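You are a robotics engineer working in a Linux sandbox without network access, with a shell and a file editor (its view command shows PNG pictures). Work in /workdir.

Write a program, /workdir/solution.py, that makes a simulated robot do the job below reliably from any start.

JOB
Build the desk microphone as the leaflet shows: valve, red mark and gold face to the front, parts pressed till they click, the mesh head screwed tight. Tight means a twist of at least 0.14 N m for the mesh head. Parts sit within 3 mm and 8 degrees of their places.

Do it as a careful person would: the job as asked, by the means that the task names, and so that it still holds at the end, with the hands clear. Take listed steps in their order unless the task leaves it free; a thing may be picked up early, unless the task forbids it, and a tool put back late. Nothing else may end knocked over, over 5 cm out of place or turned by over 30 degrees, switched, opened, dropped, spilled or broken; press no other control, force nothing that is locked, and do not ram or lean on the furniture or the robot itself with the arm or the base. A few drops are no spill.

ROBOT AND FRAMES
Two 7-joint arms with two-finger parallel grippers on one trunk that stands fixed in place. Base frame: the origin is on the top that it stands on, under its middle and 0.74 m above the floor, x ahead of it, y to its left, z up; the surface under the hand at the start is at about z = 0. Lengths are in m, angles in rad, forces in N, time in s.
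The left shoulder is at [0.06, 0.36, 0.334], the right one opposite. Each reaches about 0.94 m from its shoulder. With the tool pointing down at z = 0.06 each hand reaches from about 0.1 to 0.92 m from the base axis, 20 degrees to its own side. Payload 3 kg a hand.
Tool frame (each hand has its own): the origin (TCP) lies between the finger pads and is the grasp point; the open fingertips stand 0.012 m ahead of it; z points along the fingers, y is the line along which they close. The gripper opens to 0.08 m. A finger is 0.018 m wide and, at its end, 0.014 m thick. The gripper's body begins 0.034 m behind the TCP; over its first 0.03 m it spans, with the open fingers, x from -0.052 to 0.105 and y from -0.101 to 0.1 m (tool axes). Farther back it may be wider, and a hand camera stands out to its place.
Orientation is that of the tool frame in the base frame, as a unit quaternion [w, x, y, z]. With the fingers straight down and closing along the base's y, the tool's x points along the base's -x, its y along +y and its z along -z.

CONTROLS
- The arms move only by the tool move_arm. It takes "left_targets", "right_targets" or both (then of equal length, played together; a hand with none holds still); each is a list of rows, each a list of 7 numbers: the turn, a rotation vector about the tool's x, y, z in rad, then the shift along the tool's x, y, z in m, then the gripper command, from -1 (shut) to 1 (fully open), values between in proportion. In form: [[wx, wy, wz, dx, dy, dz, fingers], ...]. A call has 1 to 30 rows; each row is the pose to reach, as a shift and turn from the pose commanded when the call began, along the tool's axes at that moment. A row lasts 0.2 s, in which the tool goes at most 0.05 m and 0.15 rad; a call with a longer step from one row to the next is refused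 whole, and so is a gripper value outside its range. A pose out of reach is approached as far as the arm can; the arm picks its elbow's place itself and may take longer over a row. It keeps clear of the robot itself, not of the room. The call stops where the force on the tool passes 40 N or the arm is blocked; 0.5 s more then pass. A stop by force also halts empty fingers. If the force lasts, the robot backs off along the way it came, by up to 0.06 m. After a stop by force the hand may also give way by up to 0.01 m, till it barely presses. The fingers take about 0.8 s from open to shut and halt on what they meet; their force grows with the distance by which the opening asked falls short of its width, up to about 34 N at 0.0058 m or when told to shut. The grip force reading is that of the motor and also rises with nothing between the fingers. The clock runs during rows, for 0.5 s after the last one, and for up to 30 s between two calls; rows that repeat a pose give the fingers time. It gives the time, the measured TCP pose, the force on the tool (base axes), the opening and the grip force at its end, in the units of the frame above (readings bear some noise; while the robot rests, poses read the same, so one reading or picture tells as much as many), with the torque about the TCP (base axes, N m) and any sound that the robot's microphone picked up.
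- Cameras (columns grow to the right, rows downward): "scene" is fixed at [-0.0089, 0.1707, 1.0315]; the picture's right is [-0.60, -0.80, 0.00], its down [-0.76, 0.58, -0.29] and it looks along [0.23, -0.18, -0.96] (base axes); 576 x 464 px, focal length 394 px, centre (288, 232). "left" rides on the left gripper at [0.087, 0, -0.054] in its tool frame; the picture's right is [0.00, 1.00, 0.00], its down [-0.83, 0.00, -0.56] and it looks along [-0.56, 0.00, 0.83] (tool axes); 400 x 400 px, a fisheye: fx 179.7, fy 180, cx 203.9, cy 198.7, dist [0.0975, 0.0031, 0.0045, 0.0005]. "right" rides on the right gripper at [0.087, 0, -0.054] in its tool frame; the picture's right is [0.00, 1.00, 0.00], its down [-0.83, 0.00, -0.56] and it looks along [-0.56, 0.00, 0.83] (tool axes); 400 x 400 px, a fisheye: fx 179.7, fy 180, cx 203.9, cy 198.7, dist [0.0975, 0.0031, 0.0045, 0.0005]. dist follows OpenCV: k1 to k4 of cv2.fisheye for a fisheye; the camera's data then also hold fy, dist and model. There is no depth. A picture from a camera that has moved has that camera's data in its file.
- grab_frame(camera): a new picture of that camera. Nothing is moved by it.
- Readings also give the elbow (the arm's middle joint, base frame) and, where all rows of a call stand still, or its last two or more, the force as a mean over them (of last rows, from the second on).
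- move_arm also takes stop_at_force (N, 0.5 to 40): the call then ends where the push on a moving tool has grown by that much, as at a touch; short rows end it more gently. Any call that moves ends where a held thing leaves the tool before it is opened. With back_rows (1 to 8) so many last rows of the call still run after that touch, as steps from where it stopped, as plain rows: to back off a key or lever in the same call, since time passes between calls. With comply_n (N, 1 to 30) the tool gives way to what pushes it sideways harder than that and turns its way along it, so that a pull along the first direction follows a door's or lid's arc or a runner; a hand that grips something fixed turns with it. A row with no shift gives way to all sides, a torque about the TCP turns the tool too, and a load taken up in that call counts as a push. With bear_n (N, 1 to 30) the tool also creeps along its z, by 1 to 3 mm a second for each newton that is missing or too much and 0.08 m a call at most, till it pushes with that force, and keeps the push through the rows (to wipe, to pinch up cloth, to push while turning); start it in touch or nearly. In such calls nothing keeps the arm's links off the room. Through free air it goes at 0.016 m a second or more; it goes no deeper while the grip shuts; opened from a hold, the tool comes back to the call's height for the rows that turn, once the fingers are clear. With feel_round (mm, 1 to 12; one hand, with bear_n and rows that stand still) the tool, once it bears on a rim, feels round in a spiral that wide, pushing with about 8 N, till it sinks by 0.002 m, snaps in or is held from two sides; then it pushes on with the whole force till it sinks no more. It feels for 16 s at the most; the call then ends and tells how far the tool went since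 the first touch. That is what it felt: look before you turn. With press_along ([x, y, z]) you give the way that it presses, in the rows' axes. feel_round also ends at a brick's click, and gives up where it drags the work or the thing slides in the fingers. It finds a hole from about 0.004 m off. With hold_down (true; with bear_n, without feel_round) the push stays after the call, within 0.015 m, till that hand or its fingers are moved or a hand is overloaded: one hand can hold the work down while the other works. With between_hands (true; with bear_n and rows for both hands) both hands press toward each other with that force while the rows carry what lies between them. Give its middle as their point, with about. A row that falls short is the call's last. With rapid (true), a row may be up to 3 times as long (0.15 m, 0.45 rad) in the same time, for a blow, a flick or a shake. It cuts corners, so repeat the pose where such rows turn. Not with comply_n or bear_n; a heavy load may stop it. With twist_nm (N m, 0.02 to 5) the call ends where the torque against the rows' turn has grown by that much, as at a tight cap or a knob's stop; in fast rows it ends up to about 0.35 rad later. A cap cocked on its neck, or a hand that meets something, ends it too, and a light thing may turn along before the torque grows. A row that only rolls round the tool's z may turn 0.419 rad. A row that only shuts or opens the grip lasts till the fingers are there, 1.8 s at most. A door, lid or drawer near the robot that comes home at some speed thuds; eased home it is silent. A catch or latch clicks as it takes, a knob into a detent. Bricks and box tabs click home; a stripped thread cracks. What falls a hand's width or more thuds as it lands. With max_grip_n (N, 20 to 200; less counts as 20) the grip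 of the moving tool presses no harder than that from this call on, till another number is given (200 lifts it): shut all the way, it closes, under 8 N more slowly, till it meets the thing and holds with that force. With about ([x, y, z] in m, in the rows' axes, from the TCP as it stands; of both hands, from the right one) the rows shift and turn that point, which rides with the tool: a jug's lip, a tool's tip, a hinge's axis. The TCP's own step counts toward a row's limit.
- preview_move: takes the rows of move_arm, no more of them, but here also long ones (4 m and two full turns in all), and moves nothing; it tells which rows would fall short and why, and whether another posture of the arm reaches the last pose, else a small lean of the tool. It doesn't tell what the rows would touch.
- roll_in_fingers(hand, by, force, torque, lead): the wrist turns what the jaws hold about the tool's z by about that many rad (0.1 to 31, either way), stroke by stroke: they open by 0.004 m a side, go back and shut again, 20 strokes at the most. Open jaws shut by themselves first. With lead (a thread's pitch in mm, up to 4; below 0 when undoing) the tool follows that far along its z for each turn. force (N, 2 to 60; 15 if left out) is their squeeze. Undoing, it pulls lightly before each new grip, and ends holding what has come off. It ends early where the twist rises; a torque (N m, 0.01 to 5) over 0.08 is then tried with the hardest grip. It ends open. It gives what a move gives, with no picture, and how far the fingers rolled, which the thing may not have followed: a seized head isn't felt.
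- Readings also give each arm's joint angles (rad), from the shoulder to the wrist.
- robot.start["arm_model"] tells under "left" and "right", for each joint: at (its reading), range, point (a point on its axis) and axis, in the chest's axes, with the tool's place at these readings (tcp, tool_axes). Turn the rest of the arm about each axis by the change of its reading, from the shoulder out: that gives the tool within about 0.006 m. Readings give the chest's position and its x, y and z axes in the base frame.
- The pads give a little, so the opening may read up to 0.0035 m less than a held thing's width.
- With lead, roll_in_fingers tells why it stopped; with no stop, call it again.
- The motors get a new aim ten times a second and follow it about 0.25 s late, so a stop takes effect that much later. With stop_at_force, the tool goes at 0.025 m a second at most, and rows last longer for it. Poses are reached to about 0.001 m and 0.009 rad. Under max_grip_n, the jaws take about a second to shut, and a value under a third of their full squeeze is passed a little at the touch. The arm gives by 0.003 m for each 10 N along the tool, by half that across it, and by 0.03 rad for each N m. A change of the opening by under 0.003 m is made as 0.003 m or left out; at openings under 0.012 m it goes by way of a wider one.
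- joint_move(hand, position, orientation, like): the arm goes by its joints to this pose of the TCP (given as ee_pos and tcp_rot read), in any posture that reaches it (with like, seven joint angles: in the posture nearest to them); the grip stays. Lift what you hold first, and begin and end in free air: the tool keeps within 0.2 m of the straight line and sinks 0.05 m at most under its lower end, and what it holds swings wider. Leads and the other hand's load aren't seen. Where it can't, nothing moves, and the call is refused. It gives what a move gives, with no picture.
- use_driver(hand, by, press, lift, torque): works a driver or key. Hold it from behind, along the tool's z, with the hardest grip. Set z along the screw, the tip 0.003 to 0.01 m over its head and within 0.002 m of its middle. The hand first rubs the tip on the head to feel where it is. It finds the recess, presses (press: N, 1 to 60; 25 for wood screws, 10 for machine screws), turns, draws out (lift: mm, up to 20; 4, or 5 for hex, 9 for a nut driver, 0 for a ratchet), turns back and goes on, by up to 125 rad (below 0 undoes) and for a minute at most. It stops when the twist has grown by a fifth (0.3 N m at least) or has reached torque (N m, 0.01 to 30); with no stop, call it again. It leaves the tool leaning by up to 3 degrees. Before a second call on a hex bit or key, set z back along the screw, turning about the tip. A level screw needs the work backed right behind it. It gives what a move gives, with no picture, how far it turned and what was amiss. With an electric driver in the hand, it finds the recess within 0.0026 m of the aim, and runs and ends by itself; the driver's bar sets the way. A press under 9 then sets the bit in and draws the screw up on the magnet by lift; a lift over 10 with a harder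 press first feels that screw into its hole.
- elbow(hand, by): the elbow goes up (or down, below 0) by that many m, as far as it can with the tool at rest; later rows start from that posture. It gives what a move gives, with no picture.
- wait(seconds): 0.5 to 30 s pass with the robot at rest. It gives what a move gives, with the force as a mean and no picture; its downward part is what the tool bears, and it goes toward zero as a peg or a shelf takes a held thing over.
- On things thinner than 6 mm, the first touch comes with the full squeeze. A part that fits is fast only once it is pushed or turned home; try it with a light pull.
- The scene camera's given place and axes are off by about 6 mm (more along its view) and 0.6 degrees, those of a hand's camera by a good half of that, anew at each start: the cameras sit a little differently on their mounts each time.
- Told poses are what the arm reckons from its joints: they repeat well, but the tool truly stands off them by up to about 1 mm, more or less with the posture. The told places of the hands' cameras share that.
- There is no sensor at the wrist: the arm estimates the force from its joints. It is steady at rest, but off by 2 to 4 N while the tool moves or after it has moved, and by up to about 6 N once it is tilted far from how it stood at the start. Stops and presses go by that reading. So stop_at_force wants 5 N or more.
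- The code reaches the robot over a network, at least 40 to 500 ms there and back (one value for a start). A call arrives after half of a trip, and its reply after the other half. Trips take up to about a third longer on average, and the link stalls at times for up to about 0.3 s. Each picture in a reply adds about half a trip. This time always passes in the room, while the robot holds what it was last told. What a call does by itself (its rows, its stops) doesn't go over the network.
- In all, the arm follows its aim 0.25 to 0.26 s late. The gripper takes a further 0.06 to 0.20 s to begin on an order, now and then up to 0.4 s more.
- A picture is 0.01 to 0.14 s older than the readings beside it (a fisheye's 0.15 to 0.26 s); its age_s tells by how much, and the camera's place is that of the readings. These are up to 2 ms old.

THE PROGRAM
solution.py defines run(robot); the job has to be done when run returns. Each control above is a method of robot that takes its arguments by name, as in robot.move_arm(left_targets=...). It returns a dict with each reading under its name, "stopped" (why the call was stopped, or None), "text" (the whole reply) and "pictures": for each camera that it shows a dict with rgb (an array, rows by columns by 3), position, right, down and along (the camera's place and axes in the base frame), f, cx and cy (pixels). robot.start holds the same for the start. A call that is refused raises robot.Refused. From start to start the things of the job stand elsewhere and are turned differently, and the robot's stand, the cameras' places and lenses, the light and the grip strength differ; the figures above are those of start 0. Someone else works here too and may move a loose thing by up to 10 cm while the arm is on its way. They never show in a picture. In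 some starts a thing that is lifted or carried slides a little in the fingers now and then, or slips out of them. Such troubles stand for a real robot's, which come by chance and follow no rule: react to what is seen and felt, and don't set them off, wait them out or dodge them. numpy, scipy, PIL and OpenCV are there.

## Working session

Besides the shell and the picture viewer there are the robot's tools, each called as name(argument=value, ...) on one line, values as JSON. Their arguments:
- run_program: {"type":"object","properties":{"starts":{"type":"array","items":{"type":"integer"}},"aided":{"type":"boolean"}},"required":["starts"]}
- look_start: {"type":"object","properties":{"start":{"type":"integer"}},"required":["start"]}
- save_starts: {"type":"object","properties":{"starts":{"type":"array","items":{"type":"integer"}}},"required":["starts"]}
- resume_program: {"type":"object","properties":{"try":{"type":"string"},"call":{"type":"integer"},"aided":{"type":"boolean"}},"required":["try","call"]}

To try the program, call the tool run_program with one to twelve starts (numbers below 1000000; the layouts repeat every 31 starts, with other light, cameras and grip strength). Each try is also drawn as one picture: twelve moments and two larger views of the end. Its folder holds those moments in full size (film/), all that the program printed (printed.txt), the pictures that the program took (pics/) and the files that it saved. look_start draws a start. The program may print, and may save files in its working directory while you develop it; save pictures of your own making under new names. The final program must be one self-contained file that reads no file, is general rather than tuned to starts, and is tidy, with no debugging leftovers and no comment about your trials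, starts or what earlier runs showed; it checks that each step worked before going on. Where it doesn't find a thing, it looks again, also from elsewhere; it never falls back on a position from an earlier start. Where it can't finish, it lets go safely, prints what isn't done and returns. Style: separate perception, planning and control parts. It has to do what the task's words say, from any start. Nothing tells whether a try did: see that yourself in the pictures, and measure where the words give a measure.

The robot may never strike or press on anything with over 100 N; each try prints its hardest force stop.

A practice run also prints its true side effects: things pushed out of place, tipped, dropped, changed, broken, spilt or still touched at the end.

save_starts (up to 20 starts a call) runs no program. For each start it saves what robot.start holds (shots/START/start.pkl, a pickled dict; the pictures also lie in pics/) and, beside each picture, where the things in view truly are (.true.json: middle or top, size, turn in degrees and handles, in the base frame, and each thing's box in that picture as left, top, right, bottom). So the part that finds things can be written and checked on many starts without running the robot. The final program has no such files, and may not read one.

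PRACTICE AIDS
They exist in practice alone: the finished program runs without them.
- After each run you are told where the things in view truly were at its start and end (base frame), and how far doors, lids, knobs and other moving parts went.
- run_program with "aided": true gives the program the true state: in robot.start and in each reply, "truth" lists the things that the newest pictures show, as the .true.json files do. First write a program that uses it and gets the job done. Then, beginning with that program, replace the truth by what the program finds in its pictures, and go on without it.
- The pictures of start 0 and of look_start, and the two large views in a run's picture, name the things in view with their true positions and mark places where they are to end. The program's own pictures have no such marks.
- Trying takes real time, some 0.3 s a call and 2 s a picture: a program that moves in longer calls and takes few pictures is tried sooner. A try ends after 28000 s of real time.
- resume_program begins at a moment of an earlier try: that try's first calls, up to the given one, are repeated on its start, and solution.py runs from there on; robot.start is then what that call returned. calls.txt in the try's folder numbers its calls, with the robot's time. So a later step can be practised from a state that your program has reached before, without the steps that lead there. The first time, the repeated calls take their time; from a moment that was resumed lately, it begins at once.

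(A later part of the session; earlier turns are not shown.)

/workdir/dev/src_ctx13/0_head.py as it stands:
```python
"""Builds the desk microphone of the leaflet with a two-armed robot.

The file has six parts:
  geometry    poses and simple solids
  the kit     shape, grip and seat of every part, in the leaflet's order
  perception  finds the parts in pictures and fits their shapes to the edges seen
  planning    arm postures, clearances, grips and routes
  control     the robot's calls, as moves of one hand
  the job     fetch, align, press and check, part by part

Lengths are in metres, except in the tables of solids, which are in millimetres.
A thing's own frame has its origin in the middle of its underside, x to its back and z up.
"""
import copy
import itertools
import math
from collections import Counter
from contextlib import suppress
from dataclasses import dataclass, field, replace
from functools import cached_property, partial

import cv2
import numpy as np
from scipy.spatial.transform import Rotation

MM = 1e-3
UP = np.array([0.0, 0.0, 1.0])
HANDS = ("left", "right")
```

```bash
cd /workdir && cat src/3_perception.py
```

```text
# ======================================================================================
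# Perception
# ======================================================================================

GRID_STEP = 3 * MM
BENCH_GRID = np.dstack(np.meshgrid(np.arange(0, 0.72, GRID_STEP), np.arange(-0.62, 0.46, GRID_STEP), [0],
                                   indexing="ij"))


class View:
    """A picture and its camera. mount takes the camera's told pose to its true one."""

    def __init__(self, picture, mount=np.eye(4), blockers=()):
        axes = np.column_stack([picture["right"], picture["down"], picture["along"]])
        self.pose = pose(picture["position"], Rotation.from_matrix(axes).as_rotvec()) @ mount
        self.picture, self.mount, self.blockers = picture, mount, list(blockers)
        self.focal = np.array([picture["f"], picture.get("fy", picture["f"])])
        self.centre = np.array([picture["cx"], picture["cy"]])
        self.lens = np.array(picture["dist"]) if picture.get("model") == "fisheye" else None
        self.rgb = np.asarray(picture["rgb"], np.float32) / 255
        self.tones = cv2.GaussianBlur(np.sqrt(self.rgb + 0.01) * 255, (0, 0), 0.7)

    @property
    def eye(self):
        return self.pose[:3, 3]

    def behind(self, bodies):
        """The same view with more bodies in the way."""
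        view = copy.copy(self)
        view.blockers = self.blockers + list(bodies)
        return view

    def remounted(self, correction):
        return View(self.picture, self.mount @ correction, self.blockers)

    @cached_property
    def colours(self):
        """Light, warmth and greenness of each pixel, less those of the bench."""
        red, green, blue = cv2.split(np.log(cv2.GaussianBlur(self.rgb, (0, 0), 0.8) + 0.03))
        colours = cv2.merge([(red + green + blue) / 3, red - blue, green - (red + blue) / 2])
        pixels = self.project(BENCH_GRID[40:150:4, 80:320:4].reshape(-1, 3))
        pixels = pixels[self.covers(pixels)]
        bench = sample(colours, pixels[None])[0] if len(pixels) > 50 else colours[100:300:4, 100:300:4].reshape(-1, 3)
        return colours - np.median(bench[bench[:, 1] >= np.median(bench[:, 1])], 0)

    @cached_property
    def bench_weights(self):
        """How much the view counts at each point of the bench's grid."""
        coarse = BENCH_GRID[2::4, 2::4] + UP * 0.03
        seen = self.sees(coarse.reshape(-1, 3)).reshape(coarse.shape[:2])
        return cv2.resize(seen / length(coarse - self.eye) ** 2, BENCH_GRID.shape[1::-1])

    def likeness(self, colour):
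        """For each pixel, the chance that it shows this colour rather than the bench or anything else."""
        def density(colour):
            mean, spread = np.array(colour, np.float32).T
            return np.exp(-0.5 * (((self.colours - mean) / spread) ** 2).sum(-1)) / spread.prod()
        own = density(colour)
        return own / (own + density(BENCH_COLOUR) + 10)

    def project(self, points, camera=None):
        camera = self.pose if camera is None else camera
        local = (points - camera[:3, 3]) @ camera[:3, :3]
        if self.lens is None:
            return self.centre + self.focal * local[..., :2] / np.maximum(local[..., 2:], 1e-6)
        radius = length(local[..., :2]) + 1e-12
        angle = np.arctan2(radius, local[..., 2])
        bent = angle * (1 + np.polyval([*self.lens[::-1], 0], angle ** 2))
        return self.centre + self.focal * local[..., :2] * (bent / radius)[..., None]

    def covers(self, pixels):
        size = np.array(self.rgb.shape[1::-1])
        inside = ((pixels > 3) & (pixels < size - 4)).all(-1)
        return inside if self.lens is None else inside & (length(pixels - self.centre) < 205)

    def sees(self, points, own=()):
        """Which points are in the picture, clear of the blockers and not behind the bodies they lie on."""
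        seen = self.covers(self.project(points))
        for body, grow in [(body, 1.5 * MM) for body in self.blockers] + [(body, -0.15 * MM) for body in own]:
            seen &= ~body.hides(points, self.eye, grow)
        return seen

    def outline(self, body, spacing=4):
        """The body's visible edges, a point every few pixels: points and directions in its own frame."""
        eye = carried(inverse(body.pose), self.eye)
        edges = [solid.edges(eye, spacing * length(eye - solid.pose[:3, 3]) / self.focal[0])
                 for solid in body.solids if solid.show]
        points, directions = (np.vstack(column) for column in zip(*edges))
        seen = self.sees(carried(body.pose, points), [body])
        return points[seen], directions[seen]

    def normals(self, points, directions):
        along = unit(self.project(points + 0.1 * MM * directions) - self.project(points))
        return np.stack([-along[..., 1], along[..., 0]], -1)

    def nearest_edges(self, pixels, normals, reach):
        """The strongest edge within reach of each pixel along its normal, and a weight for it."""
        steps = np.arange(-reach - 1, reach + 1.01, 0.25)
        lines = pixels[:, None] + normals[:, None] * steps[:, None]
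        aside = normals[:, None, ::-1] * (1, -1)
        tones = sum(sample(self.tones, lines + k * aside, cv2.INTER_CUBIC) for k in (-1, 0, 1)) / 3
        slope, steps = length(tones[:, 4:] - tones[:, :-4]), steps[3:-3]
        before, here, after = slope[:, :-2], slope[:, 1:-1], slope[:, 2:]
        merit = np.where((here >= before) & (here > after), here * np.exp(-(steps / reach) ** 2), 0)
        best = np.arange(len(pixels)), merit.argmax(1)
        curvature = np.minimum(before[best] - 2 * here[best] + after[best], -1e-6)
        offset = steps[best[1]] + np.clip(0.125 * (before[best] - after[best]) / curvature, -0.25, 0.25)
        return pixels + normals * offset[:, None], np.clip((here[best] - 3) / 9, 0, 1) * (merit[best] > 0)


def sample(image, pixels, method=cv2.INTER_LINEAR):
    """The image's values at a two-dimensional array of pixels."""
    return cv2.remap(image, pixels.astype(np.float32), None, method, borderMode=cv2.BORDER_REPLICATE)


@dataclass
class Fit:
    pose: np.ndarray
    mount: np.ndarray   # further correction of the camera's pose
    support: float      # share of the visible edge points that the pictures bear out
    count: int          # number of visible edge points
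    colour: float = 0   # how well the colours suit
    close: int = 0      # how many near views from the side took part

    @property
    def merit(self):
        return self.support + self.colour / 2


def freedom(x=0.0, y=0.0, z=0.0, roll=0.0, pitch=0.0, yaw=0.0, axes=np.eye(4)):
    """How far a pose may well be off: one row for each way in which it may shift or turn."""
    rows = np.diag([x, y, z, roll, pitch, yaw]) @ np.kron(np.eye(2), axes[:3, :3].T)
    return rows[rows.any(1)]


def fit(views, body, free, mount_free=freedom(), reaches=(4, 3, 2, 1.5, 1.5), marks=()):
    """Moves a body, and the camera on its mount, until the body's edges meet those in the views.

    marks are further pairs of a view and a body in it whose place is known.
    """
    amounts = np.zeros(len(free) + len(mount_free))

    def arranged(amounts):
        mount = amounts[len(free):] @ mount_free
        return nudged(body.pose, amounts[:len(free)] @ free), pose(mount[:3], mount[3:])

    def misfit(amounts):
        place, mount = arranged(amounts)
        return np.concatenate([
            ((view.project(carried(place if shape is body else shape.pose, points), view.pose @ mount) - found)
             * normals).sum(1) for view, shape, points, found, normals, _ in matches])

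    for reach in reaches:
        (place, mount), matches = arranged(amounts), []
        for view, shape in [(view, body) for view in views] + list(marks):
            seen_as = view.pose @ inverse(view.pose @ mount) @ (place if shape is body else shape.pose)
            points, directions = view.outline(Body(shape.solids, seen_as))
            if len(points):
                outer = carried(seen_as, points)
                normals = view.normals(outer, directions @ seen_as[:3, :3].T)
                found, weights = view.nearest_edges(view.project(outer), normals, reach)
                matches.append((view, shape, points, found, normals, weights))
        if not matches:
            return Fit(body.pose, np.eye(4), 0.0, 0)
        errors, weights = misfit(amounts), np.concatenate([match[-1] for match in matches])
        slopes = np.column_stack([(misfit(amounts + step) - errors) / 0.01 for step in 0.01 * np.eye(len(amounts))])
        change = np.zeros_like(amounts)
        for _ in range(8):
            trust = weights / (1 + ((errors + slopes @ change) / (0.3 * reach)) ** 2)
            change = -np.linalg.solve(slopes.T @ (slopes * trust[:, None]) + np.eye(len(amounts)),
                                      slopes.T @ (trust * errors) + amounts)
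        amounts = amounts + change
    borne_out = (np.abs(misfit(amounts)) < 0.9) * np.minimum(2 * weights, 1)
    return Fit(*arranged(amounts), float(borne_out.sum() / (len(weights) + 5)), len(weights))


def fit_mount(views, foot, pads):
    """Fits the foot and the camera's mount together, to views from several sides and the finger pads in them."""
    free, loose = freedom(4 * MM, 4 * MM, yaw=0.03), freedom(4 * MM, 4 * MM, 4 * MM, 0.007, 0.007, 0.007)
    mount = np.eye(4)
    for solids, reaches, known in ((FOOT.solids[:1], (12, 8, 6, 4, 3), []), (FOOT.solids, (3, 2, 1.5, 1.5), []),
                                   (FOOT.solids, (4, 3, 2, 1.5, 1.5), pads)):
        marks = [(View(view.picture, view.mount @ mount), body) for view, body in zip(views, known)]
        found = fit([view.remounted(mount) for view in views], Body(solids, foot), free, loose, reaches, marks)
        foot, mount = found.pose, mount @ found.mount
    return replace(found, mount=mount)


def colour_map(views, thing):
    """Over the bench's grid, how much the views show of a thing's colour at its levels."""
    total, weights = np.zeros(BENCH_GRID.shape[:2]), np.ones(BENCH_GRID.shape[:2])
    for view in views:
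        likeness = view.likeness(thing.colour)
        for level in thing.levels:
            total += view.bench_weights * sample(likeness, view.project(BENCH_GRID + UP * level * MM))
            weights += view.bench_weights
    return total / weights


def plan_filter(thing, yaw):
    """A filter for colour maps: the mean over the thing's plan less that over a band around it."""
    plan = thing.solids[0]
    count = int((length(plan.extent) + length(plan.pose[:2, 3])) / GRID_STEP) + 5
    steps = np.arange(-count, count + 1) * GRID_STEP
    points = np.dstack(np.meshgrid(steps, steps, [plan.pose[2, 3]], indexing="ij"))
    distance = Body([plan], standing(0, 0, yaw)).distance(points)
    inside, band = distance < 1 * MM, (distance > 3 * MM) & (distance < 12 * MM)
    return inside / inside.sum() - band / band.sum()


def colour_peaks(views, thing, others, count):
    """The likeliest places of a standing thing by its colour, clear of the other bodies: (score, pose)."""
    picture, yaws = colour_map(views, thing), np.radians(thing.yaws)
    scores = np.array([cv2.filter2D(picture, -1, plan_filter(thing, yaw)) for yaw in yaws])
    best = scores.max(0)
    rows, columns = np.nonzero((best == cv2.dilate(best, np.ones((7, 7)))) & (best > 0.05))
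    peaks = sorted(((best[i, j], standing(*BENCH_GRID[i, j, :2], yaws[scores[:, i, j].argmax()]))
                    for i, j in zip(rows, columns)), key=lambda peak: -peak[0])
    return [(score, place) for score, place in peaks[:40] if has_room(thing, place, others)][:count]


def has_room(thing, place, others):
    """Whether a thing can be at a place, given the other bodies.

    A tube may stand over a small thing, and a fallen part may have pushed one away.
    """
    plan, middle = thing.solids[0], place[:3, 3] + UP * 8 * MM
    small = 0.6 * plan.radius if isinstance(thing, Fallen) else getattr(plan, "hole", 0)
    return all(body.distance(middle) > 0.5 * plan.extent[:2].min() for body in others
               if body.solids[0].extent[:2].max() > small)


def nearest_views(views, body, count=4):
    """The best views of a body, all from one camera: the two arms differ a little in where they think they are."""
    middle = np.mean(body.bounds(), 0)
    seeing = [view for view in views if view.sees(middle[None])[0]] or views
    seeing = sorted(seeing, key=lambda view: length(view.eye - middle))
    return [view for view in seeing if view.picture["camera"] == seeing[0].picture["camera"]][:count]


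def marked_turn(views, place):
    """The plate's pose turned to where its red marks show, or None if they do not."""
    yaws = np.radians(np.arange(0, 360, 2))
    marks = np.vstack([carried(place @ standing(0, 0, yaw), RED_MARKS) for yaw in yaws])
    total, seen = np.zeros(len(marks)), np.zeros(len(marks))
    for view in views:
        visible = view.sees(marks, [PLATE.at(place)])
        redness = sample(view.colours, view.project(marks)[None])[0] @ (0, 1, -2)
        total, seen = total + visible * np.maximum(redness, 0), seen + visible
    redness = (total / np.maximum(seen, 1)).reshape(len(yaws), -1).sum(1)
    log('   redness', float(redness.max()))  #DEV
    if redness.max() < 0.8:
        return None
    peak = yaws[np.convolve(np.tile(redness, 3), np.ones(9), "same")[len(yaws):-len(yaws)].argmax()]
    offsets = wrapped(yaws - peak)
    weights = np.maximum(redness - 0.4 * redness.max(), 0) * (np.abs(offsets) < 0.4)
    return place @ standing(0, 0, peak + weights @ offsets / (weights.sum() + 1e-9))


def steadied(place, before):
    """The plate's pose with its earlier turn, unless that has clearly changed: shallow views tell it badly."""
    yaw = turn_of(inverse(place) @ before)[2]
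    return place @ standing(0, 0, yaw) if abs(yaw) < 0.11 else place


def best_turn(views, thing, place, free=freedom(2 * MM, 2 * MM, yaw=0.1), reaches=(3, 2)):
    """The pose turned about its upright axis the way that suits the pictures best."""
    if thing is PLATE:
        return place if (turned := marked_turn(views, place)) is None else turned
    fits = [fit(views, thing.at(place @ standing(0, 0, yaw)), free, reaches=reaches)
            for yaw in np.radians(np.arange(0, 360, thing.turn_step))]
    return max(fits, key=lambda found: found.support).pose


def settled(views, thing, place):
    """The fit of a thing that stands roughly at a place, turned any way."""
    views, free = nearest_views(views, thing.at(place)), freedom(5 * MM, 5 * MM, yaw=0.05 * thing.keyed)
    if isinstance(thing, Fallen) and thing.keyed:
        place = best_turn(views, thing, place, freedom(5 * MM, 5 * MM, yaw=0.15), reaches=(8, 6, 4, 3, 2))
        starts = [place @ standing(shift * MM, 0, yaw) for shift in range(-8, 9, 4) for yaw in (0, math.pi)]
        place = max((fit(views, thing.at(start), free) for start in starts), key=lambda found: found.support).pose
    else:
        unturned = Body(thing.solids[:2] if thing is FRAME else thing.solids, place)
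        place = best_turn(views, thing, fit(views, unturned, free, reaches=(8, 6, 4, 3)).pose)
    found = fit(views, thing.at(place), free, reaches=(3, 2, 1.5))
    if thing is PLATE and marked_turn(views, found.pose) is None:
        found.support /= 2
    return replace(found, close=count_close(views, place))


def count_close(views, place):
    sights = [view.eye - place[:3, 3] for view in views]
    return sum(length(sight) < 0.33 and unit(sight)[2] < 0.94 for sight in sights)


def fit_near(view, thing, place):
    """The fit of a thing that should stand within a few millimetres of a place."""
    found = fit([view], thing.at(place), freedom(2 * MM, 2 * MM, yaw=0.03 * thing.keyed))
    if found.support >= 0.6:
        return found
    wider = fit([view], thing.at(place), freedom(4 * MM, 4 * MM, yaw=0.05 * thing.keyed), reaches=(8, 6, 4, 3, 2, 1.5))
    return wider if wider.support > max(found.support + 0.1, 0.5) else found


def fit_held(view, load, tool, slide=np.eye(4), free=(1 * MM, 0.3 * MM, 0.7 * MM, 0.002, 0.008, 0.002)):
    """The fit of a held body, in the tool's frame."""
    body = Body([solid.moved(load.pose) for solid in load.solids], tool @ slide)
    found = fit([view], body, freedom(*free, axes=tool))
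    return replace(found, pose=inverse(tool) @ found.pose @ load.pose)


def fit_slid(view, load, tool):
    """The fit of a held body that may have slid down the pads and swung between them."""
    slides = [pose(turn=(0, swing, 0)) @ pose(-drop * load.pose[:3, 2])
              for drop in np.arange(0, 28, 3) * MM for swing in np.radians([0, 6, -6, 12, -12, 19, -19, 26, -26])]
    return max((fit_held(view, load, tool, slide, (1 * MM, 0.3 * MM, 1.5 * MM, 0.002, 0.04, 0.002))
                for slide in slides), key=lambda found: found.support)


def in_slot(part, rack):
    return rack @ pose(np.array(part.slot) * MM)


def filled_rack(place):
    """The rack with the parts in it that show its place best."""
    parts = [solid.moved(in_slot(part, np.eye(4))) for part in (BOARD, CAPSULE, SCREEN) for solid in part.solids]
    return Body(RACK.solids + parts, place)


def search_rack(views):
    """Finds the rack by the green board in it. Returns the best fit, or None."""
    racks = [filled_rack(standing(*(place[:2, 3] - np.array(BOARD.slot[:2]) * MM)))
             for _, place in colour_peaks(views, BOARD, ROBOT_BODY, 4)]
    fits = [fit(nearest_views(views, rack), rack, freedom(8 * MM, 8 * MM, yaw=0.003), reaches=(8, 6, 4, 3, 2))
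            for rack in racks]
    return max(fits, key=lambda found: found.support, default=None)


def fit_along_rack(view, body):
    """The fit of the rack or a part in it to a view of its front or back."""
    fits = [fit([view], Body(body.solids, body.pose @ pose((0, shift * MM, 0))),
                freedom(1 * MM, 3 * MM, axes=body.pose), reaches=(3, 2, 1.5, 1.5)) for shift in range(-9, 10, 3)]
    return max(fits, key=lambda found: found.support)


def fit_racked(view, part, place):
    """The fit of a part in its slot. Unless it shows well as it should stand, it may lean any way."""
    free = freedom(1.5 * MM, (0.4 if part.hold.flat else 1.5) * MM, pitch=0.005 + 0.6 * part.lean, axes=place)
    found = fit([view], part.at(place @ pose(turn=(0, part.lean, 0))), free, reaches=(5, 4, 3, 2, 1.5, 1.5))
    if found.support >= 0.4:
        return found
    free = freedom(1 * MM, 1 * MM, roll=0.03, pitch=0.03, axes=place)
    return max((fit([view], part.at(place @ pose(turn=(roll, pitch, 0))), free, reaches=(8, 6, 4, 3, 2, 1.5))
                for roll, pitch in itertools.product(np.linspace(-0.12, 0.12, 5), repeat=2)),
               key=lambda found: found.support)


def fit_dropped_back(views, part, rack):
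    """The fit of a part that has dropped back into its slot, or else stands on edge there, rolled either way."""
    slot, middle = in_slot(part, rack) @ pose(turn=(0, part.lean, 0)), pose(UP * part.levels[0] * MM)
    views = nearest_views(views, part.at(slot @ middle))
    found = fit(views, part.at(slot), freedom(1.5 * MM, 1.5 * MM, roll=0.02, pitch=0.02), reaches=(6, 4, 3, 2, 1.5))
    found.colour = 0.4
    if found.support < 0.7:
        free = freedom(2 * MM, 4 * MM, 3 * MM, 0.08, 0.02, 0.03)
        for shift, roll in itertools.product(np.arange(-24, 25, 8) * MM, np.linspace(-1.2, 1.2, 13)):
            start = slot @ middle @ pose((0, shift, 0), (roll, 0, 0)) @ inverse(middle)
            for floor in (slot[2, 3], 2 * RACK.solids[0].half[2]):
                body = part.at(raised(start, floor - part.at(start).bounds()[0][2]))
                rolled = replace(fit(views, body, free, reaches=(6, 4, 3, 2, 1.5)), colour=0.1)
                found = max(found, rolled, key=lambda option: option.merit)
    return replace(found, close=count_close(views, slot @ middle))


def search(views, things, others, rack=None):
    """Looks for things anywhere on the bench, clear of the other bodies. Returns a fit for each one seen.

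    Some things look alike, so the best matches have the first choice of places.
    """
    options, chosen = [], {}
    for thing in things:
        if thing.slot:
            options.append((thing, fit_dropped_back(views, thing, rack)))
        else:
            peaks = colour_peaks(views, thing, others, 5)
            options += [(thing, replace(settled(views, thing, place), colour=score))
                        for score, place in peaks if score > 0.45 * peaks[0][0]]
    for thing, found in sorted(options, key=lambda option: -option[1].merit):
        rivals = [rival.at(its.pose) for rival, its in chosen.items()]
        if all(rival.itself is not thing.itself for rival in chosen) and has_room(thing, found.pose, rivals):
            chosen[thing] = found
    return chosen
```

```bash
cd /workdir && cat dev/q19.py; cat dev/look.py; cat dev/ed.py; cat dev/resume.py; cat dev/build.py; ls dev | head -150; ls runs | tail -30
```

```text
from look import *
import glob,json,os
from PIL import Image
def load(f):
    j=json.load(open(f[:-4]+'.json')); j['rgb']=np.array(Image.open(f).convert('RGB')); j['camera']=f.split('_')[-1][:-4]
    for k in('position','right','down','along'): j[k]=np.array(j[k])
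    return View(j,np.eye(4),[])
if __name__=='__main__':
    fs=sorted(glob.glob('/workdir/runs/083_start175/pics/*.png')); c=np.array([0.409,-0.329,0.006]); V=[]
    for f in fs[56:]:
        if 'scene' in f: continue
        v=load(f)
        if v.sees(c[None])[0]: V.append((length(v.eye-c),os.path.basename(f),v))
    print([(n,round(d,2)) for d,n,v in V])
    late=[x for x in V if int(x[1][:3])>420]; late.sort(key=lambda x:x[0])
    show(col([row([virt(v,c,0.06,300) for d,n,v in late[k:k+4]]) for k in (0,4)]))
from exp import *
import cam as C
def virt(v,target,half,n=420,up=UP,bodies=(),g=0.7,ticks=True):
    "perspective view from the camera toward target; plane through target, scale in mm"
    target=np.array(target,float); d=unit(target-v.eye); L=length(target-v.eye); r=unit(np.cross(d,up)); dn=np.cross(d,r); s=2*half/n
    j,i=np.meshgrid(np.arange(n)-(n-1)/2,np.arange(n)-(n-1)/2)
    im=sample(v.rgb,v.project(target+j[...,None]*r*s+i[...,None]*dn*s),cv2.INTER_CUBIC); im=np.clip(np.maximum(im,0)**g*265,0,255).astype(np.uint8)
    for b in bodies:
        P=carried(b.pose,v.outline(b,2.5)[0]) if isinstance(b,Body) else np.atleast_2d(b)
        q=P-v.eye; q=q*(L/(q@d))[:,None]; uv=np.stack([q@r,q@dn],1)/s+(n-1)/2
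        for p in uv: cv2.circle(im,tuple((p*16).astype(int)),16,(255,0,0),-1,cv2.LINE_AA,4)
    return im
def ortho(v,o,ex,ey,w,h,k=8,g=0.7):
    "picture warped on a plane; o origin (m), ex, ey unit axes, w=(lo,hi), h=(lo,hi) in mm; ey up"
    X,Y=np.meshgrid(np.arange(w[0]*k,w[1]*k)/k,np.arange(h[1]*k,h[0]*k,-1)/k)
    im=sample(v.rgb,v.project(np.array(o)+X[...,None]*np.array(ex)*MM+Y[...,None]*np.array(ey)*MM),cv2.INTER_CUBIC); im=np.clip(np.maximum(im,0)**g*265,0,255).astype(np.uint8)
    for x in range(-(-w[0]//5)*5,w[1],5):
        u=int((x-w[0])*k); cv2.line(im,(u,0),(u,8),(255,0,0),1); cv2.putText(im,str(x),(u-8,20),0,0.36,(255,0,0),1)
        for y in range(-(-h[0]//5)*5,h[1],5): cv2.circle(im,(u,int((h[1]-y)*k)),1,(255,0,0),-1)
    for y in range(-(-h[0]//5)*5,h[1],5):
        u=int((h[1]-y)*k); cv2.line(im,(0,u),(8,u),(255,0,0),1); cv2.putText(im,str(y),(10,u+4),0,0.36,(255,0,0),1)
    return im
def side(v,T,w,h,k=8,g=0.7):
    "vertical plane through the axis of pose T, facing the camera"
    ex=unit(np.cross(T[:3,3]-v.eye,T[:3,2])); return ortho(v,T[:3,3],ex,T[:3,2],w,h,k,g)
def row(ims):
    H=max(i.shape[0] for i in ims); return np.hstack([np.pad(i,((0,H-i.shape[0]),(0,4),(0,0))) for i in ims])
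def col(ims):
    W=max(i.shape[1] for i in ims); return np.vstack([np.pad(i,((0,4),(0,W-i.shape[1]),(0,0))) for i in ims])
def show(im): C.save('/workdir/dev/m.png',im)
def run_views(run,cal,T):
    S=pickle.load(open(f'/workdir/runs/{run}/shots.pkl','rb')); M={}
    for h,idx in cal.items(): M[h]=calibrate(S,idx,T).mount
    return S,[views_of(S,[i],M.get(s['hand'],np.eye(4)))[0] for i,s in enumerate(S)],M
def sub(f,a,b,n=1):
    f='/workdir/src/'+F[f]; t=open(f).read(); assert t.count(a)>=1,(f,a); open(f,'w').write(t.replace(a,b,n))
def span(f,a,b,new):
    f='/workdir/src/'+F[f]; t=open(f).read(); i=t.index(a); j=t.index(b,i) if b else len(t); open(f,'w').write(t[:i]+new+t[j:])
F={0:'0_head.py',1:'1_geometry.py',2:'2_kit.py',3:'3_perception.py',4:'4_planning.py',5:'5_control.py',6:'6_job.py'}
"resume.py 'step prefix' COUNT RUN...: solution.py = dev build that restores each RUN's state at that step (COUNT steps, 0 = all)"
import sys,pickle,glob,subprocess,numpy as np
subprocess.run(['python','/workdir/dev/build.py','dev'],stdout=subprocess.DEVNULL)
sys.path.insert(0,'/workdir/dev'); import lib
from lib import *
step,count,runs=sys.argv[1],int(sys.argv[2]),sys.argv[3:]
states=[]
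for run in runs:
    R=pickle.load(open(f'/workdir/runs/{run}/rec.pkl','rb'))
    S=[n for n in R['notes'] if n['kind']=='state' and n['step'].startswith(step)]
    if S: S=dict(S[0]); call=S['call']
    else:
        call=int([l for l in R['log'] if '----- '+step in l][0].split()[0]); N=[n for n in R['notes'] if n['call']<=call]
        head=[n for n in N if n['kind']=='after'][-1]['place']; foot=head@pose(-np.array(HEAD.seat)*MM)
        rack=[n for n in N if n['kind']=='standing' and n['part']=='green board'][0]['place']@inverse(in_slot(BOARD,np.eye(4)))
        tr=R['start']['truth']; kn=[t for t in tr if 'knob' in t['name']]; lf=[t for t in tr if 'leaflet' in t['name']][0]
        places={'foot':foot,'rack':rack,'pop screen':in_slot(SCREEN,rack),'leaflet':standing(*lf['centre'][:2],math.radians(lf['yaw']+90))}
        for k,t in zip(KNOBS,kn): places[k.name]=standing(*t['centre'][:2])
        mounts={n['hand']:n['mount'] for n in N if 'mount' in n}
        S=dict(step='screw the mesh head tight',places={k:v.tolist() for k,v in places.items()},fitted={p.name:pose(np.array(p.seat)*MM).tolist() for p in STEPS[:9]},latched=0,
               arms={h:dict(mount=np.array(mounts.get(h,np.eye(4))).tolist(),opening=0.064) for h in HANDS})
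    while R['calls'][call-1]['name']=='grab_frame' or 'reply' not in R['calls'][call-1]: call-=1
    r=R['calls'][call-1]['reply']; S['key']=[*r['left_ee_pos'],*r['right_ee_pos']]; S['count']=count
    states.append(S); print(run,'call',call, 'time', r.get('time'), [l.strip()[:60] for l in open(f'/workdir/runs/{run}/calls.txt') if l.split()[0].rstrip(':.')==str(call)])
open('/workdir/solution.py','a').write(f'''
_STATES={states!r}
_run2=run
def run(robot):
    global STATE
    key=np.array([*robot.start['left_ee_pos'],*robot.start['right_ee_pos']])
    STATE=min(_STATES,key=lambda S:length(np.array(S['key'])-key)); _run2(robot)
''')
"build.py [dev|final]: dev/lib.py always; solution.py with or without the development lines"
import glob, sys
text = "\n\n".join(open(f).read().strip("\n") + "\n" for f in sorted(glob.glob('/workdir/src/*.py')))
open('/workdir/dev/lib.py', 'w').write(text + open('/workdir/dev/hooks.py').read())
final = "".join(l for l in text.splitlines(True) if not l.rstrip().endswith("#DEV"))
if sys.argv[1:] == ['final']:
    open('/workdir/solution.py', 'w').write(final)
elif sys.argv[1:] == ['dev']:
    open('/workdir/solution.py', 'w').write(text + open('/workdir/dev/hooks.py').read())
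print(final.count("\n"), "lines")
D14.pkl
D15.pkl
E009.pkl
L
S
__pycache__
a.txt
al.pkl
al.py
al2.py
al3.py
al4.py
al5.py
b.txt
body.py
build.py
c1.py
c2.py
c3.py
c4.py
cam.py
count
d1.py
d2.py
d3.py
d4.py
d5.py
d6.py
d7.py
d8.py
d9.py
e.py
e1.py
e2.py
e3.py
e4.py
e_head.py
e_head2.py
e_held.py
e_prev.py
e_slip.py
ed.py
exp.py
f1.py
f2.py
f3.py
f4.py
final_a.py
final_b.py
fit0.py
fl.py
fl2.py
fr.py
fr2.py
fr3.py
geo.py
h1.py
h2.py
h3.py
h3r.py
h4.py
h4r.py
h5.pkl
h5.py
hd.pkl
hd.py
hooks.py
hv_band.pkl
hv_plain.pkl
hx.py
kin.py
lib.py
look.py
ly.py
m.png
m2.png
mk.py
p1.py
p2.py
p3.py
p4.py
par.pkl
par2.pkl
plan0.py
q1.py
q10.py
q11.py
q12.py
q13.py
q14.py
q15.py
q16.py
q17.py
q18.py
q19.py
q2.py
q3.py
q4.py
q5.py
q6.py
q7.py
q8.py
q9.py
r.py
rec.py
resume.py
rig.py
s1.py
s2.py
sheet.py
solution_016.py
src_ctx10
src_ctx11
src_ctx12
src_ctx13
src_ctx5
src_ctx7
src_ctx8
src_ctx9
st.py
sv.py
t1.py
t2.py
t3.py
t4.py
t5.py
t6.py
t7.py
t8.py
t9.py
t_drop.py
t_up.py
tw.py
v1.py
v2.py
x1.py
x2.py
x3.py
x4.py
x5.py
x6.py
x7.py
x8.py
x9.py
y1.py
y2.py
076_start157
076_start158
077_start152
078_start152
079_start158
080_start159
080_start160
080_start161
080_start162
080_start163
080_start164
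080_start165
080_start166
080_start167
080_start168
081_start147
081_start151
082_start152
083_start169
083_start170
083_start171
083_start172
083_start173
083_start174
083_start175
083_start176
083_start177
083_start178
083_start179
083_start180
```

```bash
cd /workdir && cat src/1_geometry.py src/5_control.py
```

```text
# ======================================================================================
# Geometry
# ======================================================================================

def pose(position=(0, 0, 0), turn=(0, 0, 0)):
    """A 4 x 4 pose from a position and a rotation vector."""
    matrix = np.eye(4)
    matrix[:3, :3] = Rotation.from_rotvec(turn).as_matrix()
    matrix[:3, 3] = position
    return matrix


def standing(x, y, yaw=0.0, z=0.0):
    return pose((x, y, z), (0, 0, yaw))


def raised(matrix, height):
    return pose(UP * height) @ matrix


def nudged(matrix, change):
    """The pose shifted by change[:3] and turned about its origin by change[3:], in outer axes."""
    result = pose(turn=change[3:]) @ matrix
    result[:3, 3] = matrix[:3, 3] + change[:3]
    return result


def between(start, goal, share):
    """The pose at a share of the straight way from start to goal."""
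    return nudged(start, share * np.concatenate([(goal - start)[:3, 3], turn_of(goal @ inverse(start))]))


def inverse(matrix):
    return np.linalg.inv(matrix)


def carried(matrix, points):
    return points @ matrix[:3, :3].T + matrix[:3, 3]


def turn_of(matrix):
    return Rotation.from_matrix(matrix[:3, :3]).as_rotvec()


def yaw_of(matrix):
    return math.atan2(matrix[1, 0], matrix[0, 0])


def apart(one, other):
    """The distance and the angle between two poses."""
    return length((one - other)[:3, 3]), length(turn_of(one @ inverse(other)))


def lean_of(matrix):
    return math.acos(np.clip(matrix[2, 2], -1, 1))


def upright(matrix, height=0.0):
    """The pose stood straight, turned about the point at that height on its z axis."""
    x, y, _ = carried(matrix, UP * height)
    return standing(x, y, yaw_of(matrix), matrix[2, 3])


def wrapped(angle):
    return (angle + math.pi) % (2 * math.pi) - math.pi


def length(vectors):
    return np.linalg.norm(vectors, axis=-1)


def unit(vectors):
    return vectors / (length(vectors)[..., None] + 1e-12)


def excess_distance(excess):
    """Signed distance from a solid, given how far points lie beyond each pair of its faces."""
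    return length(np.maximum(excess, 0)) + np.minimum(excess.max(-1), 0)


def slab_span(start, step, half):
    """The stretch of the lines start + t * step that lies within +-half."""
    step = np.where(np.abs(step) < 1e-12, 1e-12, step)
    ends = (-half - start) / step, (half - start) / step
    return np.minimum(*ends), np.maximum(*ends)


def circle_span(start, step, radius):
    """The stretch of the plane lines start + t * step that lies within a circle."""
    a = (step ** 2).sum(-1) + 1e-18
    middle = -(start * step).sum(-1) / a
    square = middle ** 2 - ((start ** 2).sum(-1) - radius ** 2) / a
    half = np.sqrt(np.maximum(square, 0))
    return middle - half, middle + half


class Solid:
    def moved(self, change):
        solid = copy.copy(self)
        solid.pose = change @ self.pose
        return solid


class Round(Solid):
    """A cylinder or tube from z0 to z1 along the z of its frame, its top rim rounded by bevel.

    show names the edges that pictures show well: t top rim, b bottom rim, s sides, h upper rim
    of the hole. With o, only those stretches of the rims count that lie on the outline.
    """

    def __init__(self, x, y, z0, z1, radius, hole=0, bevel=0, show="", frame=np.eye(4)):
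        self.pose = frame @ pose((x * MM, y * MM, (z0 + z1) / 2 * MM))
        self.half, self.radius, self.hole = (z1 - z0) / 2 * MM, radius * MM, hole * MM
        self.bevel, self.show = bevel * MM, show
        self.extent = np.array([self.radius, self.radius, self.half])

    def distance(self, points):
        points = (points - self.pose[:3, 3]) @ self.pose[:3, :3]
        reach = np.hypot(points[..., 0], points[..., 1]) - self.radius
        return excess_distance(np.stack([reach, np.abs(points[..., 2]) - self.half], -1))

    def hides(self, points, eye, grow):
        start = (points - self.pose[:3, 3]) @ self.pose[:3, :3]
        step = (eye - points) @ self.pose[:3, :3]
        grow -= 0.3 * self.bevel
        near, far = circle_span(start[:, :2], step[:, :2], self.radius + grow)
        low, high = slab_span(start[:, 2], step[:, 2], max(self.half + grow, 0))
        near, far = np.maximum(np.maximum(near, low), 0), np.minimum(np.minimum(far, high), 1)
        if not self.hole:
            return near < far
        hole_near, hole_far = circle_span(start[:, :2], step[:, :2], self.hole - grow)
        return (near < far) & ((near < hole_near) | (far > hole_far))

    def edges(self, eye, spacing):
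        """Points on the edges as seen from eye, and the edges' directions there."""
        eye = (eye - self.pose[:3, 3]) @ self.pose[:3, :3]
        points, directions = [np.zeros((0, 3))], [np.zeros((0, 3))]
        rims = {"t": (1, self.radius, self.bevel), "b": (-1, self.radius, 0), "h": (1, self.hole, 0)}
        for end, radius, bevel in (rims[name] for name in self.show if name in rims):
            angle = np.linspace(0, 2 * math.pi, max(12, int(2 * math.pi * radius / spacing)), endpoint=False)
            radial = np.stack([np.cos(angle), np.sin(angle), 0 * angle], 1)
            core, along = radial * (radius - bevel) + UP * end * (self.half - bevel), np.cross(UP, radial)
            outward = unit(np.cross(along, eye - core))
            outward *= np.sign((outward * (radial + UP * end)).sum(1))[:, None]
            kept = ((outward * radial).sum(1) > 0) & (outward[:, 2] * end > 0) | ("o" not in self.show)
            points.append((core + outward * bevel)[kept])
            directions.append(along[kept])
        if "s" in self.show and length(eye[:2]) > 1.2 * self.radius:
            heights = (spread(self.half - self.bevel / 2, spacing) - self.bevel / 2)[:, None] * UP
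            for side in (1, -1):
                angle = math.atan2(eye[1], eye[0]) + side * math.acos(self.radius / length(eye[:2]))
                points.append(heights + self.radius * np.array([math.cos(angle), math.sin(angle), 0]))
                directions.append(np.tile(UP, (len(heights), 1)))
        return carried(self.pose, np.vstack(points)), np.vstack(directions) @ self.pose[:3, :3].T


class Block(Solid):
    """A box of given depth (x) and width (y) from z0 to z1, its edges rounded by bevel.

    show names the edges that pictures show well: t top, b bottom, s upright ones.
    With o, only those of them count that lie on the box's outline.
    """

    def __init__(self, x, y, z0, z1, depth, width, bevel=0, show="", frame=np.eye(4)):
        self.pose = frame @ pose((x * MM, y * MM, (z0 + z1) / 2 * MM))
        self.half, self.bevel, self.show = np.array([depth, width, z1 - z0]) / 2 * MM, bevel * MM, show
        self.extent = self.half

    def distance(self, points):
        return excess_distance(np.abs((points - self.pose[:3, 3]) @ self.pose[:3, :3]) - self.half)

    def hides(self, points, eye, grow):
        start = (points - self.pose[:3, 3]) @ self.pose[:3, :3]
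        half = np.maximum(self.half + grow - 0.3 * self.bevel, 0)
        near, far = slab_span(start, (eye - points) @ self.pose[:3, :3], half)
        return np.maximum(near.max(1), 0) < np.minimum(far.min(1), 1)

    def edges(self, eye, spacing):
        """Points on the edges as seen from eye, and the edges' directions there."""
        eye = (eye - self.pose[:3, 3]) @ self.pose[:3, :3]
        core = self.half - self.bevel
        points, directions = [np.zeros((0, 3))], [np.zeros((0, 3))]
        for along, (a, b) in enumerate(((1, 2), (0, 2), (0, 1))):
            for side_a, side_b in ((1, 1), (1, -1), (-1, 1), (-1, -1)):
                faces_seen = int(side_a * eye[a] > self.half[a]) + int(side_b * eye[b] > self.half[b])
                name = "s" if along == 2 else "t" if side_b > 0 else "b"
                if name not in self.show or faces_seen == 0 or ("o" in self.show and faces_seen == 2):
                    continue
                direction = np.eye(3)[along]
                line = spread(core[along], spacing)[:, None] * direction
                line[:, a], line[:, b] = side_a * core[a], side_b * core[b]
                outward = unit(np.cross(direction, eye - line))
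                outward *= np.sign(outward[:, a] * side_a + outward[:, b] * side_b)[:, None]
                points.append(line + outward * self.bevel)
                directions.append(np.tile(direction, (len(line), 1)))
        return carried(self.pose, np.vstack(points)), np.vstack(directions) @ self.pose[:3, :3].T


def spread(half, spacing):
    """Evenly spaced places within +-half that keep away from both ends."""
    count = max(1, round(2 * half / spacing))
    return np.linspace(-half, half, count + 2)[1:-1]


@dataclass
class Body:
    """Solids that move together."""
    solids: list
    pose: np.ndarray = field(default_factory=lambda: np.eye(4))

    def distance(self, points):
        points = carried(inverse(self.pose), points)
        return np.min([solid.distance(points) for solid in self.solids], 0)

    def bounds(self):
        """The lowest and the highest corner of a box around the body, in the outer axes."""
        poses = [self.pose @ solid.pose for solid in self.solids]
        middles = np.array([place[:3, 3] for place in poses])
        halves = np.array([np.abs(place[:3, :3]) @ solid.extent for place, solid in zip(poses, self.solids)])
        return (middles - halves).min(0), (middles + halves).max(0)

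    def hides(self, points, eye, grow):
        into = inverse(self.pose)
        points, eye = carried(into, points), carried(into, eye)
        return np.any([solid.hides(points, eye, grow) for solid in self.solids], 0)
# ======================================================================================
# Control
# ======================================================================================

REFUSED = "the robot refused the move"
FELL_SHORT = "the pose is out of reach"
GRIP_STIFFNESS = 34 / 0.0058  # N for each metre by which the opening asked falls short of the thing's width
ARM_GIVE = np.array([0.15, 0.15, 0.3]) * MM  # for each newton on the tool, along its axes


class Trouble(Exception):
    """A step went wrong in a way that calls for a fresh look and another try."""


class Defect(Exception):
    """The work is faulty in a way that another try would not mend."""


def brief(stopped):
    """The gist of the robot's words on why it stopped."""
    return stopped.split(": ", 1)[-1].split(";")[0]


class Rig:
    """The robot and its latest readings."""

    def __init__(self, robot):
        self.robot, self.readings = robot, robot.start
        self.latched = 0  # latches heard to take, less those heard to come loose
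        self.arms = {hand: Arm(self, hand) for hand in HANDS}

    def call(self, control, **arguments):
        self.readings = getattr(self.robot, control)(**arguments)
        self.listen(self.readings)
        return self.readings

    def listen(self, reply):
        sounds = str(reply.get("heard", ""))
        self.latched += sounds.count("snap") - sounds.count("pop")

    def picture(self, camera):
        self.call("wait", seconds=0.5)
        reply = self.robot.grab_frame(camera=camera)
        self.listen(reply)
        return {**reply["pictures"][camera], "camera": camera}


class Arm:
    """One arm. aim is the tool pose last commanded, which the robot holds to within its friction."""

    def __init__(self, rig, hand):
        self.rig, self.hand = rig, hand
        self.aim, self.opening = self.tool, self.gap
        self.mount = np.eye(4)  # takes the camera's told pose to its true one
        self.load = None        # the held body, in the tool's frame
        self.gripped = None     # the same, as it sat when the fingers closed
        self.barred = []        # tool poses that the robot would not go to

    def reading(self, name):
        return self.rig.readings[f"{self.hand}_{name}"]

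    @property
    def tool(self):
        w, x, y, z = self.reading("tcp_rot")
        return pose(self.reading("ee_pos"), Rotation.from_quat([x, y, z, w]).as_rotvec())

    @property
    def joints(self):
        return np.array(self.reading("joint angles"))

    @property
    def gap(self):
        return self.reading("finger_gap")

    @property
    def force(self):
        return np.array(self.reading("wrist_force"))

    def row(self, tool):
        change = inverse(self.aim) @ tool
        fingers = min(1.0, max(-1.0, self.opening / 0.04 - 1))
        return [*map(float, turn_of(change)), *map(float, change[:3, 3]), float(fingers)]

    def play(self, tools, **options):
        """Runs one call through tool poses on a straight line. Returns why it stopped, or None."""
        try:
            reply = self.rig.call("move_arm", **{f"{self.hand}_targets": [self.row(t) for t in tools]}, **options)
        except self.rig.robot.Refused:
            return REFUSED
        stopped = reply["stopped"] or (FELL_SHORT if f"{self.hand} hand out of reach" in reply["text"] else None)
        if not stopped:
            self.aim = tools[-1]
        elif "on the row's line" in stopped:
            way = (tools[-1] - self.aim)[:3, 3]
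            self.aim = between(self.aim, tools[-1], (self.tool - self.aim)[:3, 3] @ way / (way @ way + 1e-12))
        else:
            self.aim = self.tool
        return stopped

    def move(self, goal, speed, **options):
        """Moves the tool straight to a pose. Returns why it stopped, or None."""
        shift, turn = apart(goal, self.aim)
        count = max(1, math.ceil(shift / (0.2 * speed)), math.ceil(turn / 0.06))
        tools = [between(self.aim, goal, k / count) for k in range(1, count + 1)]
        for first in range(0, count, 30):
            if stopped := self.play(tools[first:first + 30], **options):
                if stopped == FELL_SHORT:
                    self.barred.append(goal)
                return stopped
        return None

    def rise(self, height, speed=0.08, **options):
        return self.move(raised(self.aim, height), speed, **options)

    def settle(self, goal, speed, **options):
        """Moves to a pose and makes up for what the tool then still stands off it."""
        stopped = self.move(goal, speed, **options)
        error = (self.tool - goal)[:3, 3]
        if not stopped and length(error) > 0.5 * MM:
            self.aim = pose(0.8 * error) @ goal
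            stopped = self.move(goal, speed)
        return stopped

    def fingers(self, opening, rows=1, **options):
        self.opening = opening
        return self.play([self.aim] * rows, **options)

    def push(self, force):
        """Presses straight down harder by a force, and gives way to what clearly pushes sideways."""
        aside, axes = self.force[:2], self.aim[:3, :3]
        change = np.append(unit(aside) * max(length(aside) - 2, 0), -force)
        return self.move(pose(axes @ (ARM_GIVE * (change @ axes))) @ self.aim, 0.01)

    def ease(self):
        """Takes the aim back to where the tool stands, so that it presses no more."""
        return self.move(pose((self.tool - self.aim)[:3, 3]) @ self.aim, 0.02)

    def swing(self, joints, tool=None):
        """Moves by the joints to a posture, or to a tool pose near it. Returns why it stopped, or None."""
        tool = arm_frames(self.hand, joints)[TOOL] if tool is None else tool
        x, y, z, w = Rotation.from_matrix(tool[:3, :3]).as_quat().tolist()
        try:
            reply = self.rig.call("joint_move", hand=self.hand, position=tool[:3, 3].tolist(),
                                  orientation=[w, x, y, z], like=np.asarray(joints).tolist())
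        except self.rig.robot.Refused:
            note('refused', hand=self.hand, start=self.joints, goal=joints, other=self.rig.arms[other_hand(self.hand)].joints)  #DEV
            return REFUSED
        self.aim = self.tool if reply["stopped"] else tool
        return reply["stopped"]

    def edge_to(self, joints):
        """Moves to a posture near by. Close to the robot's body only straight moves are let through."""
        tool, stopped = arm_frames(self.hand, joints)[TOOL], self.swing(joints)
        if stopped == REFUSED and np.abs(joints - self.joints).max() < 0.12:
            return self.move(tool, 0.025, stop_at_force=15) and REFUSED
        return stopped

    def follow(self, path):
        """Moves through postures. Returns why it stopped, or None."""
        for goal in path:
            for leg in direct_legs(self.hand, self.joints, goal):
                stopped = self.swing(leg)
                if stopped == REFUSED:
                    steps = np.linspace(self.joints, leg, 5)[1:]
                    stopped = next(filter(None, map(self.edge_to, steps)), None)
                if stopped:
                    return stopped
        return None

    def look(self):
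        """A fresh view from this hand's camera."""
        picture = self.rig.picture(self.hand)
        return View(picture, self.mount, [Body(gripper_solids(self.gap), self.tool), *ROBOT_BODY])
```

```bash
cd /workdir && ls runs | wc -l && grep -l "slipped out" runs/*/printed.txt | while read f; do echo "$f: $(grep -h -o 'the [a-z ]* slipped out' $f | sort | uniq -c | tr '\n' ';') $(grep -c 'microphone is built' $f)"; done; cat dev/hooks.py
```

```text
204
runs/060_start118/printed.txt:       1 the transformer can slipped out; 0
runs/063_start110/printed.txt:       1 the body sleeve slipped out;      1 the head plate slipped out; 1
runs/063_start128/printed.txt:       1 the head plate slipped out; 1
runs/065_start118/printed.txt:       1 the damper ring slipped out;      1 the transformer can slipped out; 0
runs/065_start134/printed.txt:       1 the transformer can slipped out; 0
runs/066_start122/printed.txt:       1 the mesh head slipped out; 1
runs/066_start124/printed.txt:       1 the pop screen slipped out; 0
runs/066_start125/printed.txt:       1 the transformer can slipped out; 0
runs/066_start126/printed.txt:       1 the head plate slipped out; 1
runs/070_start124/printed.txt:       1 the pop screen slipped out; 0
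runs/074_start140/printed.txt:       1 the head plate slipped out; 1
runs/074_start141/printed.txt:       1 the pop screen slipped out; 1
runs/078_start152/printed.txt:       1 the head plate slipped out; 1
runs/082_start152/printed.txt:       1 the head plate slipped out; 0
runs/083_start175/printed.txt:       1 the gold capsule slipped out; 0


# ---- development only: recorder and log
import pickle as _pickle, time as _time, traceback as _tb
_REC = dict(calls=[], notes=[], log=[]); _TRUTH = {}
def ps(T): return '%s %s' % ((T[:3, 3] * 1000).round(1), np.degrees(turn_of(T)).round(1))
def log(*a):
    t = _REC['calls'][-1]['reply'].get('time', 0) if _REC['calls'] and _REC['calls'][-1].get('reply') else 0
    _REC['log'].append('%3d %4.0f ' % (len(_REC['calls']), t or 0) + ' '.join(ps(x) if np.shape(x) == (4, 4) else '%.2f' % x if isinstance(x, float) else str(x) for x in a))
def note(kind, **k): _REC['notes'].append(dict(kind=kind, call=len(_REC['calls']), **k))
def truth_of(rig, *names):
    return ' '.join('%s %s/%.0f/%s' % (t['name'][-5:], t['yaw'], t['foot_top_z'][0] * 1000, t.get('tilt')) for t in rig.readings.get('truth') or () if t['name'] in names)
def true_slide(arm, part, first=False):
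    key = {'green board': 'board', 'left knob': 'knob', 'right knob': 'knob'}.get(part.name, part.name)
    ts = [t for t in arm.rig.readings.get('truth') or () if t['name'].endswith(key)]
    if not ts: return None
    t = min(ts, key=lambda t: length(np.array(t['centre']) - arm.tool[:3, 3]))
    p = carried(inverse(arm.tool), np.array(t['centre'])) * 1000
    if first: _TRUTH['p'] = p
    return '%s tilt %s' % ((p - _TRUTH.get('p', p)).round(1), t.get('tilt'))
def note_state(rig, bench, step):
    note('state', step=step, places={t.name: p.tolist() for t, p in bench.places.items()}, fitted={t.name: p.tolist() for t, p in bench.fitted.items()},
         latched=rig.latched, arms={h: dict(mount=a.mount.tolist(), opening=a.opening) for h, a in rig.arms.items()})
def restore_state(rig, bench, steps):
    S = globals().get('STATE')
    if not S: return
    T = {t.name: t for t in [FOOT, RACK, LEAFLET, *STEPS]}
    bench.places.update({T[n]: np.array(p) for n, p in S['places'].items()}); bench.fitted.update({T[n]: np.array(p) for n, p in S['fitted'].items()})
    rig.latched = bench.latches = S["latched"]
    for h, a in rig.arms.items(): a.mount, a.opening = np.array(S['arms'][h]['mount']), S['arms'][h]['opening']
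    for n in globals().get('FELL', ()): bench.lose(T[n]); bench.fell.add(T[n])
    while steps[0][0] != S['step']: steps.pop(0)
    if S.get('count'): del steps[S['count']:]
def _pack(reply):
    r = dict(reply); r['pictures'] = {c: {**p, 'rgb': cv2.imencode('.png', np.asarray(p['rgb']))[1]} for c, p in (r.get('pictures') or {}).items()}
    return r
class _Proxy:
    def __init__(s, robot): s._r = robot; s.start = robot.start; s.Refused = robot.Refused; _REC['start'] = _pack(robot.start)
    def __getattr__(s, name):
        def call(**a):
            e = dict(name=name, args=a); _REC['calls'].append(e)
            try: r = getattr(s._r, name)(**a)
            except s.Refused as x:
                e['refused'] = str(x); log('REFUSED', name, x); raise
            e['reply'] = _pack(r)
            extra = [l[:150] for l in r['text'].split('\n') if l.startswith(('heard', 'the ', 'fingers rolled'))]
            if r.get('stopped'): extra.append('stop: ' + r['stopped'][:90])
            if extra: log('   ~', name, *extra)
            return r
        return call
_run = run
def run(robot):
    np.set_printoptions(precision=3, suppress=True, linewidth=170); t = _time.time()
    try: _run(_Proxy(robot))
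    except Exception:
        log(_tb.format_exc()); print(_tb.format_exc()[-600:])
    finally:
        log('real %.0f s, cpu %.0f s' % (_time.time() - t, _time.process_time()))
        _pickle.dump(_REC, open('rec.pkl', 'wb')); open('log.txt', 'w').write('\n'.join(_REC['log']) + '\n')
FAKE = 0; _FAKED = set()
def fake_slide(arm, part):
    lim = {RING: (4, 6), CAN: (20, 20), FRAME: (22, 20), SLEEVE: (22, 25), PLATE: (5, 5), HEAD: (24, 28), KNOBS[0]: (6, 10), KNOBS[1]: (6, 10)}.get(part)
    if not lim or part in _FAKED or not FAKE: return
    _FAKED.add(part); R = np.random.default_rng(int(abs(arm.tool[0, 3]) * 1e6))
    if R.random() > FAKE: return
    d, t = R.uniform(0.15, 1) * lim[0], R.uniform(-1, 1) * lim[1] * R.random() ** 0.5 * (R.random() < 0.6)
    log('FAKE slide', part.name, float(d), float(t)); arm.move(raised(arm.aim, d * MM) @ pose(turn=(0, math.radians(t), 0)), 0.03, stop_at_force=10)
DROP = 0; _DROPPED = set()
def fake_drop(pilot, arm, path):
    part = pilot.bench.held
    if not DROP or not arm.load or not path or part.slot or part.itself in _DROPPED or part.itself is not part: return path
    _DROPPED.add(part); R = np.random.default_rng(int(abs(arm.tool[0, 3]) * 1e6))
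    if R.random() > DROP * (0.2 if part in (RING, FRAME, PLATE) else 1): return path
    a, b = arm.joints, path[0]; s = R.uniform(0.05, 0.75); arm.swing(a + s * (b - a))
    way = (arm_frames(arm.hand, a + (s + 0.05) * (b - a))[TOOL] - arm.tool)[:3, 3]; v = R.uniform(0.01, 0.04); way = unit(way) * v
    T = [pose(way * k) @ arm.aim for k in (1, 2, 3)]; log('FAKE drop', part.name, 'from', arm.tool[:3, 3], 'speed', float(v * 5))
    arm.opening = arm.gap + 0.008; arm.play(T); arm.fingers(0); arm.rig.call('wait', seconds=1)
    log('FAKE fell', str([(t['centre'], t.get('tilt')) for t in arm.rig.readings.get('truth') or () if t['name'].endswith(part.name[-4:])]))
    raise Trouble('dropped')
RDROP = {}
def fake_racked(arm, part):
    "drops a racked part just after its pick: name -> (height, offset)"
    if part.name not in RDROP: return
    R = np.random.default_rng(int(abs(arm.tool[0, 3]) * 1e6)); h, off = RDROP.pop(part.name); off = unit(R.normal(size=2)) * off
    arm.move(pose((*off * MM, h * MM)) @ arm.aim, 0.04); log('FAKE rdrop', part.name, off)
    arm.opening = arm.gap + 0.006; arm.play([raised(arm.aim, 0.004 * k) for k in range(1, 9)]); arm.fingers(0); arm.rig.call('wait', seconds=1); arm.look()
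    log('FAKE fell', str([(t['centre'], t.get('tilt')) for t in arm.rig.readings.get('truth') or () if t['name'].endswith(part.name[-4:])]))
    raise Trouble('dropped')
```

```bash
cd /workdir/dev && python q19.py && cat ../runs/083_start175/printed.txt
```

```text
[('355_left.png', np.float64(0.18)), ('365_left.png', np.float64(0.18)), ('373_left.png', np.float64(0.38)), ('387_left.png', np.float64(0.39)), ('401_left.png', np.float64(0.39)), ('407_left.png', np.float64(0.2)), ('411_left.png', np.float64(0.18)), ('415_left.png', np.float64(0.15)), ('422_left.png', np.float64(0.23)), ('426_left.png', np.float64(0.21)), ('454_left.png', np.float64(0.23)), ('473_left.png', np.float64(0.28)), ('480_left.png', np.float64(0.32)), ('513_left.png', np.float64(0.2)), ('520_left.png', np.float64(0.19)), ('527_right.png', np.float64(0.67)), ('569_left.png', np.float64(0.24))]
Trying again: the gold capsule slipped out of the fingers.
Trying again: not to be seen: gold capsule.
Trying again: not to be seen: gold capsule.
Stopped: nowhere to be found: gold capsule. Not done: fit the gold capsule, fit the mesh head, screw the mesh head tight, fit the left knob, fit the right knob, fit the pop screen.
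```

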